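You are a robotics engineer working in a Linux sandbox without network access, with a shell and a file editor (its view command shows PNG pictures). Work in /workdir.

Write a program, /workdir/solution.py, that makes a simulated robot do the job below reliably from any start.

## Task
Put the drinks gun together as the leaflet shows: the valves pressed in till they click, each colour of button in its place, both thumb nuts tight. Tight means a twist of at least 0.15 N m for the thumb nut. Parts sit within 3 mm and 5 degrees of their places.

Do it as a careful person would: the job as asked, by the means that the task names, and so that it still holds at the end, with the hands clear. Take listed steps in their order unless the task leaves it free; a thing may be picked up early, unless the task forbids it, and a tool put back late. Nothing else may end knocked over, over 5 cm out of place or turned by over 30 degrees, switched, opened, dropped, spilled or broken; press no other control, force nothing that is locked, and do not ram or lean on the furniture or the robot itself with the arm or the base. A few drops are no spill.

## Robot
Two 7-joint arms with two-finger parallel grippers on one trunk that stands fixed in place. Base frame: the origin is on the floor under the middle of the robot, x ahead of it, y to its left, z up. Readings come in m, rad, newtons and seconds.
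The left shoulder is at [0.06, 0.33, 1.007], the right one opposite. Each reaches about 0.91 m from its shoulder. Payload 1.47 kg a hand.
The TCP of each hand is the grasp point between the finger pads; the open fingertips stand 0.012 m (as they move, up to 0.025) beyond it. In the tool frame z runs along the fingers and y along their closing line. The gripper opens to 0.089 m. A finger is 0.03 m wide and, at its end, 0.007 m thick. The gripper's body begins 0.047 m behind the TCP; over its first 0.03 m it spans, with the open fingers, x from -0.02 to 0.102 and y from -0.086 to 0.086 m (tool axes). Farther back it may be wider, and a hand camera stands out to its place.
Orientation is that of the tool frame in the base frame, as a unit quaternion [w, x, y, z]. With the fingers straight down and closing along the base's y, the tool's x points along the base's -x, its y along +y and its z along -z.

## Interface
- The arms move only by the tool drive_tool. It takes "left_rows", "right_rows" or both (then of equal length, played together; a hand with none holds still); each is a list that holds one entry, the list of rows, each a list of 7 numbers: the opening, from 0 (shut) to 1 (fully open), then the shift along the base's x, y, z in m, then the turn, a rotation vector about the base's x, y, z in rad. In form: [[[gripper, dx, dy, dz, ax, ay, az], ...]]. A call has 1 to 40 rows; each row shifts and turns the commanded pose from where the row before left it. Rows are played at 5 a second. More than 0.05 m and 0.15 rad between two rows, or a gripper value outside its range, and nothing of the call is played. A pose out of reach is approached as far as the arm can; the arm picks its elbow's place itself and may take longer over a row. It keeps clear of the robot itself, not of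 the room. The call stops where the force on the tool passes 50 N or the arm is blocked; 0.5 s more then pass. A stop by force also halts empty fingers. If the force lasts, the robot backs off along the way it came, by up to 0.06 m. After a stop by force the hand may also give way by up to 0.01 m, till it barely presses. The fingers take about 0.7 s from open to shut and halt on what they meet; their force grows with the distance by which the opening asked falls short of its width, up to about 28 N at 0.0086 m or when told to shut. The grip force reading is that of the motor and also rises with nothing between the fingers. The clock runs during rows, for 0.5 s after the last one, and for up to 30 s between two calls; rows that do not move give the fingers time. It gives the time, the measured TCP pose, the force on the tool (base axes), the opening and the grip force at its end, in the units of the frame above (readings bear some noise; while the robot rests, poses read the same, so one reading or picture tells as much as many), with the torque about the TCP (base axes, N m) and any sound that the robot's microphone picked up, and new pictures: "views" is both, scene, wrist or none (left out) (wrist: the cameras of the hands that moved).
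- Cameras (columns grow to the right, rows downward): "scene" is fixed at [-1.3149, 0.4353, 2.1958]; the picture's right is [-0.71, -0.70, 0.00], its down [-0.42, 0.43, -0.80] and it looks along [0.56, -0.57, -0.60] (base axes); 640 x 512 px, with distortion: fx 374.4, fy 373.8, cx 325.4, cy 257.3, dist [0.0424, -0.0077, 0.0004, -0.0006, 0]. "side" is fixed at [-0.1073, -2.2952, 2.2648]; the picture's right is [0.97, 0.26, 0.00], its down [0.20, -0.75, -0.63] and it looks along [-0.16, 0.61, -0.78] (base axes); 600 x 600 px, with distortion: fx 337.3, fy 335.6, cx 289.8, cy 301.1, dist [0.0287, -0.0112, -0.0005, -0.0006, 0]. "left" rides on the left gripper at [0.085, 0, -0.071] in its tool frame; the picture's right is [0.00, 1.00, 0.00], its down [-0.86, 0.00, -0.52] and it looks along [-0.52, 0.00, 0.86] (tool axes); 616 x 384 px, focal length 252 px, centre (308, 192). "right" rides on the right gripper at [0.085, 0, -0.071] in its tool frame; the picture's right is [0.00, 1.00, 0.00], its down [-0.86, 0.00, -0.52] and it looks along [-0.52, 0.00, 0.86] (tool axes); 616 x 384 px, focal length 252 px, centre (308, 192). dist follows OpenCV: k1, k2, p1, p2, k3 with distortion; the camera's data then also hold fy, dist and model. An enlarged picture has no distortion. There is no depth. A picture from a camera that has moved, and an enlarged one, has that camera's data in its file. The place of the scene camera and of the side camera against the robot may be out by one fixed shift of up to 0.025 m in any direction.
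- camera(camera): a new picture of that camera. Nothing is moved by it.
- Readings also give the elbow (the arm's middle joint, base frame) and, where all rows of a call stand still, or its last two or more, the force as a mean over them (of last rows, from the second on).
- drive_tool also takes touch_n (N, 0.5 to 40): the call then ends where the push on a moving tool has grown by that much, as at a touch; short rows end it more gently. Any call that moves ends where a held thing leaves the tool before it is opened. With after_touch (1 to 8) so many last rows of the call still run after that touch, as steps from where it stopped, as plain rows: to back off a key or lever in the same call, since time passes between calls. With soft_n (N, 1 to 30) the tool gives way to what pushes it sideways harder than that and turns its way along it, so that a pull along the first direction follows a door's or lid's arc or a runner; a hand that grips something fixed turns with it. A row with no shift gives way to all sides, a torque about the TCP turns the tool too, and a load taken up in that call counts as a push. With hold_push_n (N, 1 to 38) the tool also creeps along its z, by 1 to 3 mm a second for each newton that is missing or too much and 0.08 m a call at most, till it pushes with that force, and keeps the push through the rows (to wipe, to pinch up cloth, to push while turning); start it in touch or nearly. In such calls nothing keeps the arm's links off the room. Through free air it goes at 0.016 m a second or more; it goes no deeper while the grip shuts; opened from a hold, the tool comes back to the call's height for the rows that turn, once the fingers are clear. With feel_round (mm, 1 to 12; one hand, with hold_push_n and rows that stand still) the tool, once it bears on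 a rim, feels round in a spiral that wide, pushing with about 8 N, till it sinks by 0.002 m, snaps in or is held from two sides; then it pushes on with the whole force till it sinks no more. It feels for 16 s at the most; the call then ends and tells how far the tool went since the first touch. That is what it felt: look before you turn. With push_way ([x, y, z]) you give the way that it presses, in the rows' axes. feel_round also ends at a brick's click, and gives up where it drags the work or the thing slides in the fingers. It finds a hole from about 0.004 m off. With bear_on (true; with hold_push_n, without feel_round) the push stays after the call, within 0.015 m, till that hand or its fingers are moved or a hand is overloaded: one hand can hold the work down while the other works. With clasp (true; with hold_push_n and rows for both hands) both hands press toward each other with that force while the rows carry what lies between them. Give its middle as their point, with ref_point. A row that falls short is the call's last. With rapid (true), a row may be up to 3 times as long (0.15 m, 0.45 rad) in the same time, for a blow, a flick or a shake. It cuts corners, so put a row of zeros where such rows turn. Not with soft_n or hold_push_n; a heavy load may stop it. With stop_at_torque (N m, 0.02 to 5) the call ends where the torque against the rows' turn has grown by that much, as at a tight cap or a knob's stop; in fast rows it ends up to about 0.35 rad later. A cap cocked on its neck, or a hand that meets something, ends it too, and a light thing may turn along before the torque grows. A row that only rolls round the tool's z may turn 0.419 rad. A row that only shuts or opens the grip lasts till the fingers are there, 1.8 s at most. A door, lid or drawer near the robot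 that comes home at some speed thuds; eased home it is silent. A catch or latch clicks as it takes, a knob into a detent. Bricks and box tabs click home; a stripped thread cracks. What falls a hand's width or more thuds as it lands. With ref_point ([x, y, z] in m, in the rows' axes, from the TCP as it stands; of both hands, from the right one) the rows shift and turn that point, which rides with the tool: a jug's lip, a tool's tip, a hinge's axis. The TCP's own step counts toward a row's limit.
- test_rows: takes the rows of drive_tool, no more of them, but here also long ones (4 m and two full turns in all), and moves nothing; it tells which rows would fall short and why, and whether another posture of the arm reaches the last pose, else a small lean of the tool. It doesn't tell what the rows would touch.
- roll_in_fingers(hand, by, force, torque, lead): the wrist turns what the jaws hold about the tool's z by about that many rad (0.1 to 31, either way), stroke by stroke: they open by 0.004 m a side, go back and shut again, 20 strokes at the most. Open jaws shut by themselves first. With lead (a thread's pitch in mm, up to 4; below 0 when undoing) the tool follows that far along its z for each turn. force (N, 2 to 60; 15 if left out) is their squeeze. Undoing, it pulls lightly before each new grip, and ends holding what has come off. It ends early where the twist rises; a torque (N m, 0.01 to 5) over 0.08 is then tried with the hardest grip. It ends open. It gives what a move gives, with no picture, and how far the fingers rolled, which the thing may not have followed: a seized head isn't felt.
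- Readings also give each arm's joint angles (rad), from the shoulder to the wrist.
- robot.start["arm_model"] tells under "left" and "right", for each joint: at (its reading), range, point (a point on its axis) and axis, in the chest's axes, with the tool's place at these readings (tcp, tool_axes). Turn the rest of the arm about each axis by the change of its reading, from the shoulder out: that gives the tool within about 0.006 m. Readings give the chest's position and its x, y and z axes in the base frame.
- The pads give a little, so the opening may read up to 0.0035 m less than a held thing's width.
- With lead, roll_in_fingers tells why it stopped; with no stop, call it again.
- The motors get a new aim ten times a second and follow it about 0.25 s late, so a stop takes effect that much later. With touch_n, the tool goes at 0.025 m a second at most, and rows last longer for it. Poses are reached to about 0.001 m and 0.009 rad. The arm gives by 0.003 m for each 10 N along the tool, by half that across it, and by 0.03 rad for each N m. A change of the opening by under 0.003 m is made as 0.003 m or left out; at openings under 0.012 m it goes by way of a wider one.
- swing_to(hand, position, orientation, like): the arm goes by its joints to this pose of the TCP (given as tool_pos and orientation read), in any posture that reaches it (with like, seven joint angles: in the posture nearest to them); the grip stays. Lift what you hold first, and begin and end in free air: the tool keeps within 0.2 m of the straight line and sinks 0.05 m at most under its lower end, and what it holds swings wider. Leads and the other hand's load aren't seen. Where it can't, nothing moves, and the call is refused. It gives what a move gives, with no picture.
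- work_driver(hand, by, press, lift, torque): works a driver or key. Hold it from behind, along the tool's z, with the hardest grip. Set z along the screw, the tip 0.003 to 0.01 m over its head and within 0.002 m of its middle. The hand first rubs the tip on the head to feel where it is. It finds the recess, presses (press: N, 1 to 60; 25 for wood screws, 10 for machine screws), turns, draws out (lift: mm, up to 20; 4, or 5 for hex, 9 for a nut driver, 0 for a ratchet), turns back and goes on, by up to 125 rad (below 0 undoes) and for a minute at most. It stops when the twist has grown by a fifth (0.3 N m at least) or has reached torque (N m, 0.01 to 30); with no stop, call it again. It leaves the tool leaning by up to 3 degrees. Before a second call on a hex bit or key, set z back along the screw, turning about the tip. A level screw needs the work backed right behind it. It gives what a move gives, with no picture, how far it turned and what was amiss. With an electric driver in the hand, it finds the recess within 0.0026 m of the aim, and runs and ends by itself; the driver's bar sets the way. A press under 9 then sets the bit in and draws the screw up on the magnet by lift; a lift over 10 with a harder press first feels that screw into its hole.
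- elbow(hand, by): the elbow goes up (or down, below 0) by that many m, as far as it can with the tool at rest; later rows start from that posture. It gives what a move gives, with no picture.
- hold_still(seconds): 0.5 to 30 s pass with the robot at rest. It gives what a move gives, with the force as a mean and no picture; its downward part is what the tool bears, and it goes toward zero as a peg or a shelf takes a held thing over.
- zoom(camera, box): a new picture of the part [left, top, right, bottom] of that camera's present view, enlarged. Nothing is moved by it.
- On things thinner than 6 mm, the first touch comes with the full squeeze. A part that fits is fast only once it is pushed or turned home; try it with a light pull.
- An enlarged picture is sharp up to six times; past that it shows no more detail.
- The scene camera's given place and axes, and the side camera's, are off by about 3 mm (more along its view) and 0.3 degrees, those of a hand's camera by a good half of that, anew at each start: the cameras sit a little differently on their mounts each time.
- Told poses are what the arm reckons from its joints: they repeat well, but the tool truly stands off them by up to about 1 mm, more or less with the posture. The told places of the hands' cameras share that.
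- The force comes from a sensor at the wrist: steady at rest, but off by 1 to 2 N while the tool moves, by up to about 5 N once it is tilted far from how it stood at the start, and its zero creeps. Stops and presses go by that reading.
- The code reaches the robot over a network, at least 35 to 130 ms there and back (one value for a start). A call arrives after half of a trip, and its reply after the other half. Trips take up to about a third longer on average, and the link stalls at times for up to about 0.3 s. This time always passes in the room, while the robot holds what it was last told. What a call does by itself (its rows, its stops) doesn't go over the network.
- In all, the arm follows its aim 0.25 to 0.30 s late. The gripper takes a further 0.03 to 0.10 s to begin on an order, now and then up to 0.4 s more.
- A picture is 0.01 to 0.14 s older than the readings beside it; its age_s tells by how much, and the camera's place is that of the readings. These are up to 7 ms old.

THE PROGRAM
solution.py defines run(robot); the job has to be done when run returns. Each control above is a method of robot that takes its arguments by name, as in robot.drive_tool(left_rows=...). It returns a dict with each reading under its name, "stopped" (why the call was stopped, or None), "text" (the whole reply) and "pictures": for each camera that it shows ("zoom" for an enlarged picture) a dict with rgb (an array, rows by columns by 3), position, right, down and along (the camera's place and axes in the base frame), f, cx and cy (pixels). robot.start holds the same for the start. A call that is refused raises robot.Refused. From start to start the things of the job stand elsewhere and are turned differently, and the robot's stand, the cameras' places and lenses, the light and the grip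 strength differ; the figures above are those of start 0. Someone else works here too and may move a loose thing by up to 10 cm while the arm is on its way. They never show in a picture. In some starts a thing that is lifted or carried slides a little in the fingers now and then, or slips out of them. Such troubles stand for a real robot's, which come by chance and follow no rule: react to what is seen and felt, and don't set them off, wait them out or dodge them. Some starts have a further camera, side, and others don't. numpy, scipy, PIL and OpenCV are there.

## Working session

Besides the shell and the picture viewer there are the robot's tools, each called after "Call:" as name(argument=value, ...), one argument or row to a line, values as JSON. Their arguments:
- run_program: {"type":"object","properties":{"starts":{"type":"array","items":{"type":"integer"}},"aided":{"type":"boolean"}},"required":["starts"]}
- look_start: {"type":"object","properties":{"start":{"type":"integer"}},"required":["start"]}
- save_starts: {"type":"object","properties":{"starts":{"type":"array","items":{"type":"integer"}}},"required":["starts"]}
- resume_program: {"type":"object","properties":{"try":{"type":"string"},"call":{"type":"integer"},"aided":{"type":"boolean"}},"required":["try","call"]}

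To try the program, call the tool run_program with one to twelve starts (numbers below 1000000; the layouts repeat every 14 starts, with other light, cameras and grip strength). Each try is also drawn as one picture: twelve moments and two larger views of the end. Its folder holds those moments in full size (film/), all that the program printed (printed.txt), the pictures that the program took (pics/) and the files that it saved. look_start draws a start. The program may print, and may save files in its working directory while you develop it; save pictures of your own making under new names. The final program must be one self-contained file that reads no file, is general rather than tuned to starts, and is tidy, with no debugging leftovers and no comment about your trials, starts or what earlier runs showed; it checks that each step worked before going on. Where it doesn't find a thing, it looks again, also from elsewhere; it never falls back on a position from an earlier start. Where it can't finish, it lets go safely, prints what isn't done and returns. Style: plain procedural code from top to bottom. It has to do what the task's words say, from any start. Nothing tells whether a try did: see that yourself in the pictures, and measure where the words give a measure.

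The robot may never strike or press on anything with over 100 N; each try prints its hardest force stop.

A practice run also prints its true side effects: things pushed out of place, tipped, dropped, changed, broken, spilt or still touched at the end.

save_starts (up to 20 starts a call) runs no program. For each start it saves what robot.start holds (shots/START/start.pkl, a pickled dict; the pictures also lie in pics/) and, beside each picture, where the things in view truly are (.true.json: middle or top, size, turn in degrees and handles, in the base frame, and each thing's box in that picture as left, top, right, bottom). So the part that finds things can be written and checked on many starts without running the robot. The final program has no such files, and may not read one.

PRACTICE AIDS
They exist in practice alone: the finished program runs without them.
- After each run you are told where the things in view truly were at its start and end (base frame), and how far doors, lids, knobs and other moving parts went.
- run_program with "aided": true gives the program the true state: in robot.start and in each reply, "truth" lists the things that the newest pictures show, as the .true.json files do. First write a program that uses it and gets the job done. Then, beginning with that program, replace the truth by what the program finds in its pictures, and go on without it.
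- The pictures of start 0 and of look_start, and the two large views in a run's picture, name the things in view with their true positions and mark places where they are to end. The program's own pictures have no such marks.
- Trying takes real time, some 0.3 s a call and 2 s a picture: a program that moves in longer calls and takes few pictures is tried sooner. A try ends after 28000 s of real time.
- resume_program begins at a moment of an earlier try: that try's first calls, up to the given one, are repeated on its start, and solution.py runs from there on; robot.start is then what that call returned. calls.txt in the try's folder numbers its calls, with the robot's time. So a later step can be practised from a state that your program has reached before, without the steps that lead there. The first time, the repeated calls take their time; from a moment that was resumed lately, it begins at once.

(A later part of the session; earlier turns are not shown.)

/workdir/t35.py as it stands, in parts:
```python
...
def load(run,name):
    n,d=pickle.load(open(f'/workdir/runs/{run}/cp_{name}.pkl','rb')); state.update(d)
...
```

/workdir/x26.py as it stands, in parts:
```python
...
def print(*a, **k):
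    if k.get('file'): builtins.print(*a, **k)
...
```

View /workdir/pics/r1.png

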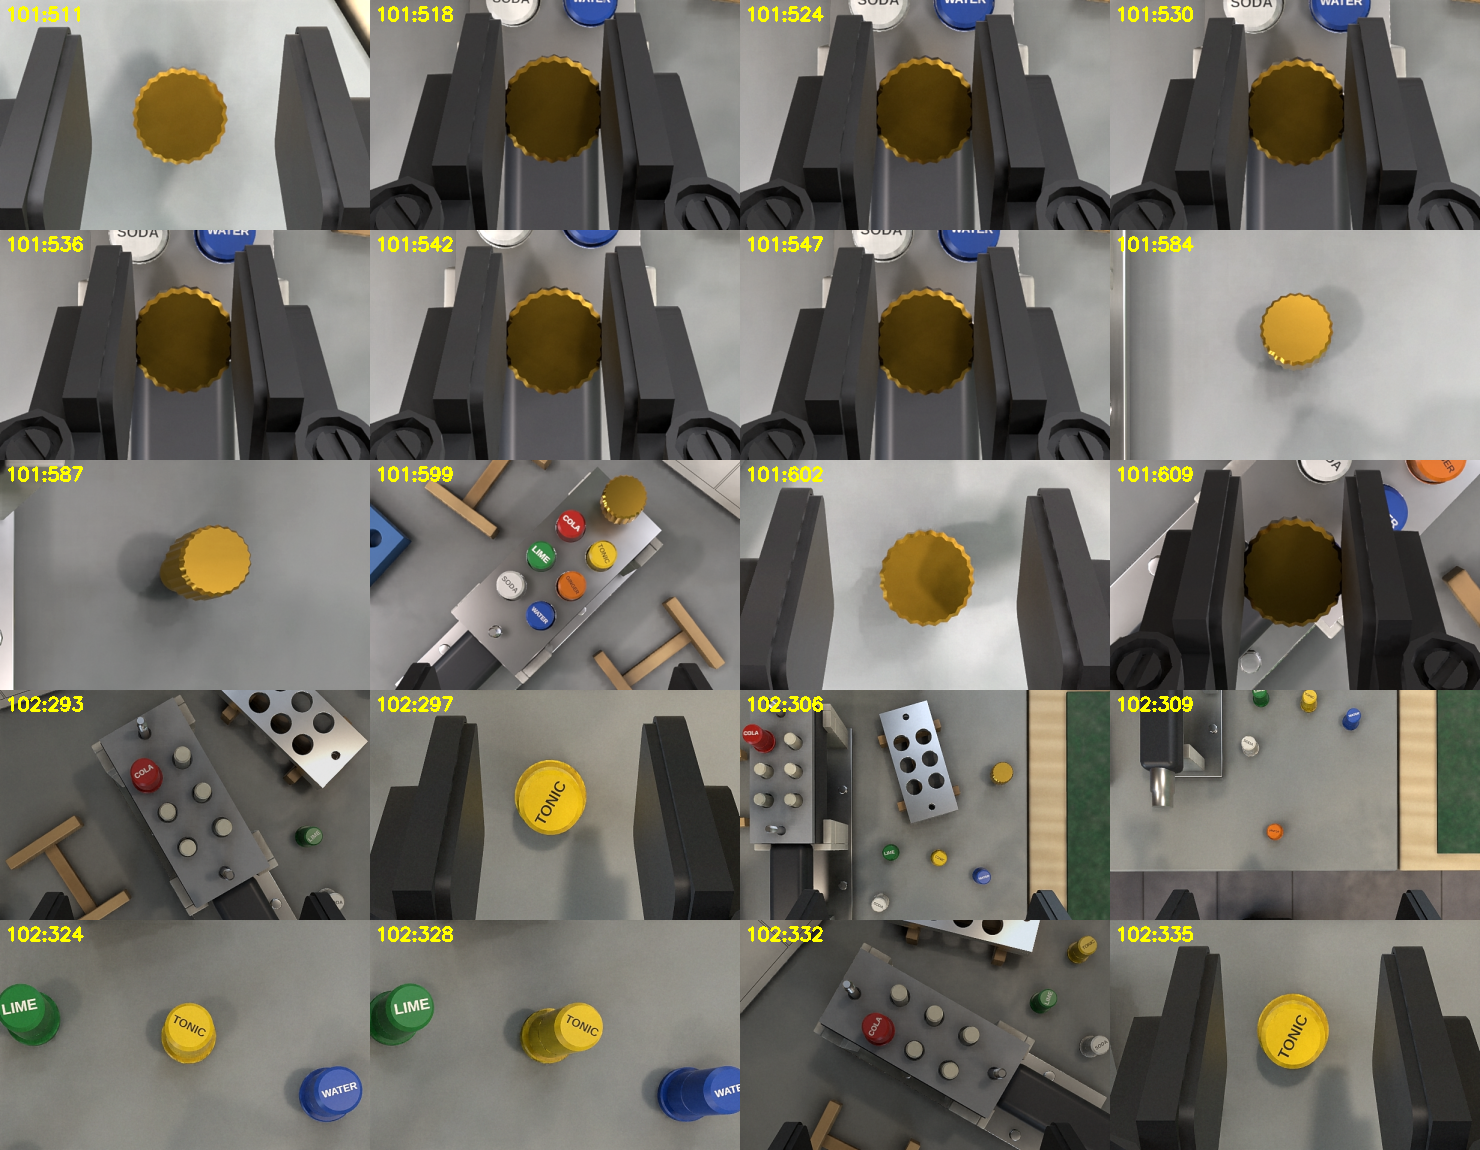

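View /workdir/pics/r2.png

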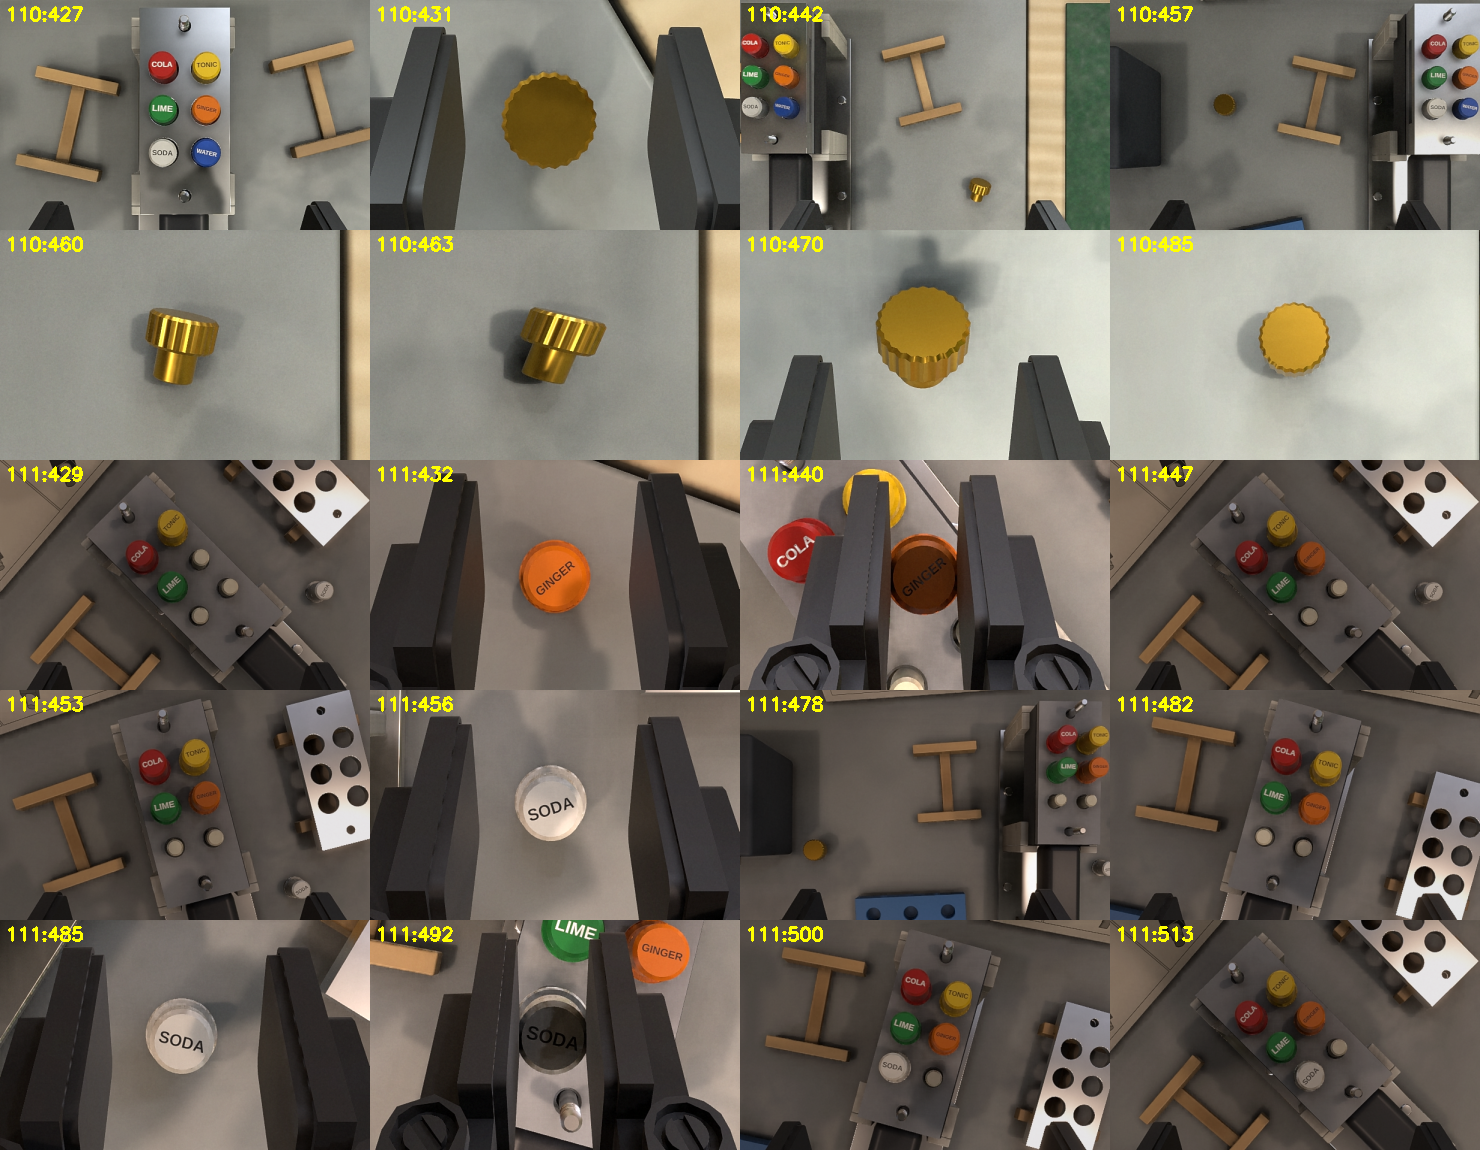

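```bash
cd /workdir && f=$(ls shots/*/pics/*.true.json | head -1); echo $f; python3 - <<EOF
import json
d=json.load(open("$f"))
print(type(d), list(d)[:10] if isinstance(d,dict) else len(d))
things=d if isinstance(d,list) else next(v for v in d.values() if isinstance(v,list))
for t in things[:3]+things[-3:]: print(json.dumps(t)[:400])
print({k for t in things for k in t})
EOF
python3 - <<'EOF'
L=[l.split() for l in open('/workdir/runs/053_start111/calls.txt')]
t=[float(l[1]) for l in L]
print(' '.join(f"{L[i][0]}:{'Z' if L[i][3]=='zoom' else 'T' if L[i][3]=='test_rows' else round(t[i]-t[i-1],1)}" for i in range(60,282)))
EOF
ls pics | head -40
```

```text
shots/0/pics/000_left.true.json
<class 'dict'> ['time_s', 'things']
{"name": "red button", "centre": [0.535, -0.042, 0.738], "size": [0.019, 0.018, 0.017], "yaw": -108.0, "tilt": 0, "foot_top_z": [0.73, 0.747], "box": [201, 188, 212, 199]}
{"name": "yellow button", "centre": [0.514, -0.13, 0.738], "size": [0.019, 0.018, 0.017], "yaw": -64.0, "tilt": 0, "foot_top_z": [0.73, 0.747], "box": [153, 178, 167, 190]}
{"name": "green button", "centre": [0.626, -0.137, 0.738], "size": [0.019, 0.018, 0.017], "yaw": -82.0, "tilt": 0, "foot_top_z": [0.73, 0.747], "box": [166, 223, 178, 234]}
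{"name": "valve cartridge", "centre": [0.584, 0.098, 0.749], "size": [0.014, 0.014, 0.031], "yaw": -107.0, "tilt": 0, "foot_top_z": [0.734, 0.765], "box": [273, 212, 281, 223]}
{"name": "thumb nut", "centre": [0.68, 0.097, 0.741], "size": [0.023, 0.023, 0.022], "yaw": -66.0, "tilt": 0, "foot_top_z": [0.73, 0.752], "box": [274, 243, 284, 255]}
{"name": "thumb nut", "centre": [0.716, -0.183, 0.741], "size": [0.023, 0.023, 0.022], "yaw": -116.0, "tilt": 0, "foot_top_z": [0.73, 0.752], "box": [155, 254, 168, 266]}
{'foot_top_z', 'name', 'box', 'centre', 'size', 'tilt', 'yaw'}
61:1.2 62:1.0 63:1.7 64:1.4 65:1.4 66:1.4 67:1.3 68:1.2 69:T 70:1.5 71:Z 72:T 73:T 74:2.4 75:Z 76:1.2 77:2.2 78:1.2 79:2.0 80:T 81:3.0 82:Z 83:1.8 84:2.3 85:1.4 86:1.4 87:1.4 88:1.4 89:1.1 90:1.2 91:1.2 92:1.0 93:1.9 94:1.4 95:1.3 96:1.4 97:1.4 98:1.4 99:1.2 100:T 101:1.6 102:Z 103:T 104:T 105:2.0 106:Z 107:1.1 108:2.2 109:1.2 110:2.0 111:T 112:2.6 113:Z 114:1.7 115:0.9 116:2.3 117:1.4 118:1.4 119:1.4 120:1.0 121:1.2 122:1.2 123:1.0 124:1.6 125:1.4 126:1.4 127:1.4 128:1.4 129:1.4 130:1.1 131:T 132:1.4 133:Z 134:T 135:T 136:2.0 137:Z 138:1.1 139:2.2 140:1.0 141:2.0 142:T 143:3.2 144:Z 145:1.7 146:1.8 147:1.3 148:1.4 149:1.4 150:1.4 151:1.0 152:1.2 153:1.2 154:1.0 155:1.9 156:1.4 157:1.4 158:1.4 159:1.2 160:T 161:1.4 162:T 163:1.6 164:1.2 165:2.1 166:1.2 167:T 168:1.6 169:Z 170:T 171:T 172:3.4 173:T 174:2.4 175:Z 176:T 177:2.4 178:Z 179:1.1 180:2.5 181:0.9 182:2.0 183:T 184:3.6 185:Z 186:1.7 187:2.2 188:1.4 189:1.4 190:1.4 191:1.4 192:0.9 193:1.2 194:1.2 195:1.0 196:1.8 197:1.4 198:1.4 199:1.3 200:1.3 201:1.4 202:1.2 203:T 204:1.2 205:T 206:1.6 207:1.1 208:2.2 209:1.2 210:T 211:1.6 212:Z 213:T 214:T 215:2.4 216:Z 217:1.1 218:2.2 219:1.4 220:2.0 221:T 222:2.8 223:Z 224:1.6 225:2.3 226:1.4 227:1.3 228:1.4 229:1.0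 230:1.2 231:1.2 232:1.0 233:1.0 234:1.8 235:1.4 236:1.4 237:1.4 238:1.4 239:1.1 240:T 241:1.3 242:Z 243:T 244:T 245:2.3 246:Z 247:T 248:2.1 249:T 250:1.9 251:Z 252:T 253:2.0 254:Z 255:1.2 256:2.2 257:1.9 258:2.0 259:T 260:2.7 261:Z 262:1.5 263:3.9 264:1.4 265:4.4 266:1.4 267:4.4 268:1.3 269:4.4 270:1.4 271:1.0 272:1.4 273:1.4 274:1.0 275:2.6 276:1.4 277:T 278:1.4 279:T 280:1.4 281:1.2 282:2.0
ends.png
ends33.png
first33.png
leaf.png
m.png
m1.png
m14.png
m19.png
m2.png
m3.png
ov0.png
ov12.png
ov4.png
ov8.png
r1.png
r2.png
```

View /workdir/pics/leaf.png

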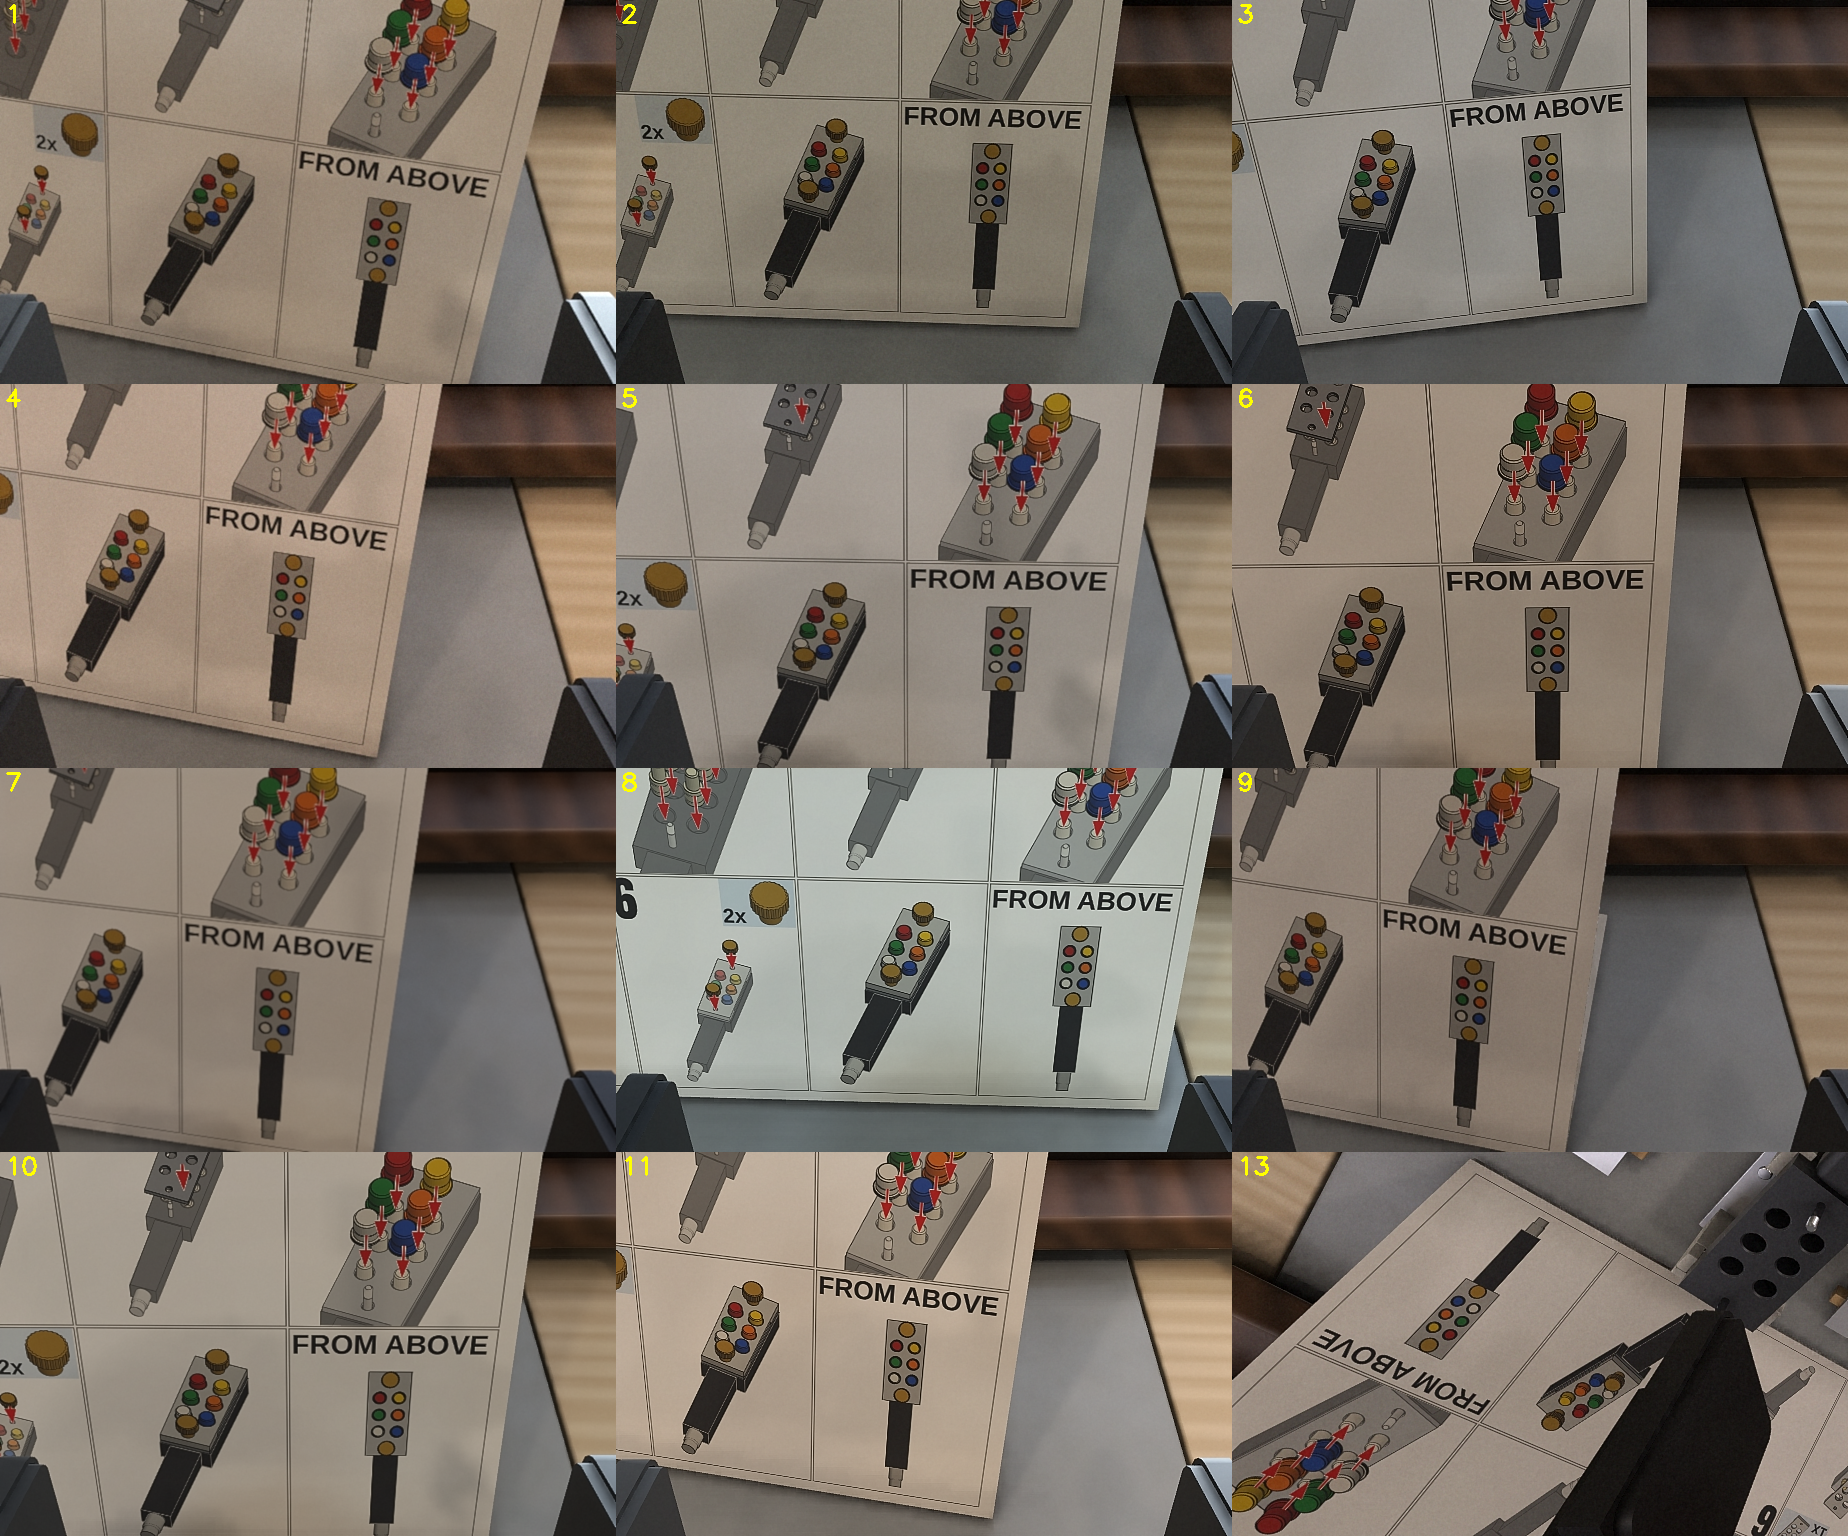

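```bash
cd /workdir && cmp solution.py final_v3.py && cmp solution.py runs/053_start111/solution.py && cat > solution.py <<'EOF'
def run(robot):
    print(robot.start["text"][:300])
EOF
```

```text
(no output)
```

Call:
resume_program(
  try="053_start111",
  call=239,
)

```text
start 111: the program ran to its end; ended at 290 s after 0 calls; force stops 1, the hardest at 50 N; side effects: none; picture: runs/054_start111/film.png
truly, at the start (base frame, m): red button middle [0.419, 0.322, 0.738], turned -83.0 degrees; yellow button middle [0.556, 0.368, 0.738], turned -37.0 degrees; green button middle [0.349, 0.376, 0.738], turned -61.0 degrees; orange button middle [0.541, 0.264, 0.738], turned -75.0 degrees; white button middle [0.518, 0.426, 0.738], turned -28.0 degrees; blue button middle [0.482, 0.324, 0.738], turned -56.0 degrees; retainer plate middle [0.459, 0.623, 0.744], turned -40.0 degrees; face plate middle [0.618, 0.455, 0.747], turned -45.0 degrees; valve cartridge middle [0.266, 0.542, 0.749], turned -42.0 degrees; valve cartridge middle [0.297, 0.514, 0.749], turned -42.0 degrees; valve cartridge middle [0.329, 0.486, 0.749], turned -42.0 degrees; valve cartridge middle [0.294, 0.573, 0.749], turned -42.0 degrees; valve cartridge middle [0.325, 0.545, 0.749], turned -42.0 degrees; valve cartridge middle [0.357, 0.517, 0.749], turned -42.0 degrees; thumb nut middle [0.299, 0.67, 0.741], turned -24.0 degrees; thumb nut middle [0.666, 0.389, 0.741], turned -40.0 degrees
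truly, at the end (base frame, m): red button middle [0.419, 0.322, 0.738], turned -83.0 degrees; green button middle [0.349, 0.376, 0.738], turned -61.0 degrees; orange button middle [0.541, 0.264, 0.738], turned -75.0 degrees; white button middle [0.518, 0.426, 0.738], turned -28.0 degrees; blue button middle [0.482, 0.324, 0.738], turned -56.0 degrees; retainer plate middle [0.459, 0.623, 0.744], turned -40.0 degrees; face plate middle [0.618, 0.455, 0.747], turned -45.0 degrees; valve cartridge middle [0.532, 0.571, 0.804], turned -11.0 degrees; valve cartridge middle [0.549, 0.553, 0.803], turned -11.0 degrees; valve cartridge middle [0.514, 0.553, 0.803], turned 3.0 degrees; valve cartridge middle [0.532, 0.535, 0.804], turned 18.0 degrees; valve cartridge middle [0.496, 0.535, 0.803], turned 3.0 degrees; valve cartridge middle [0.514, 0.518, 0.803], turned -27.0 degrees; thumb nut middle [0.299, 0.67, 0.741], turned -24.0 degrees; thumb nut middle [0.666, 0.389, 0.741], turned -40.0 degrees; drinks gun middle [0.471, 0.492, 0.785], turned -45.0 degrees
clock: 290.2
left_tool_pos: [0.5117, 0.519, 0.8778]
left_orientation: [0.001, 0.947, 0.0, 0.321]
left_contact_force: [-0.5, 0.7, 0.0]
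left_moment: [-0.05, -0.04, -0.06]
left_opening: 0.0
left_gripper_force: 22.9
left_joint angles: [1.124, -0.55, -1.768, 2.496, -1.189, 0.086, 0.353]
left_elbow: [0.03
```

```bash
cd /workdir && cp final_v3.py solution.py && cmp solution.py runs/053_start111/solution.py && echo restored
```

```text
restored
```

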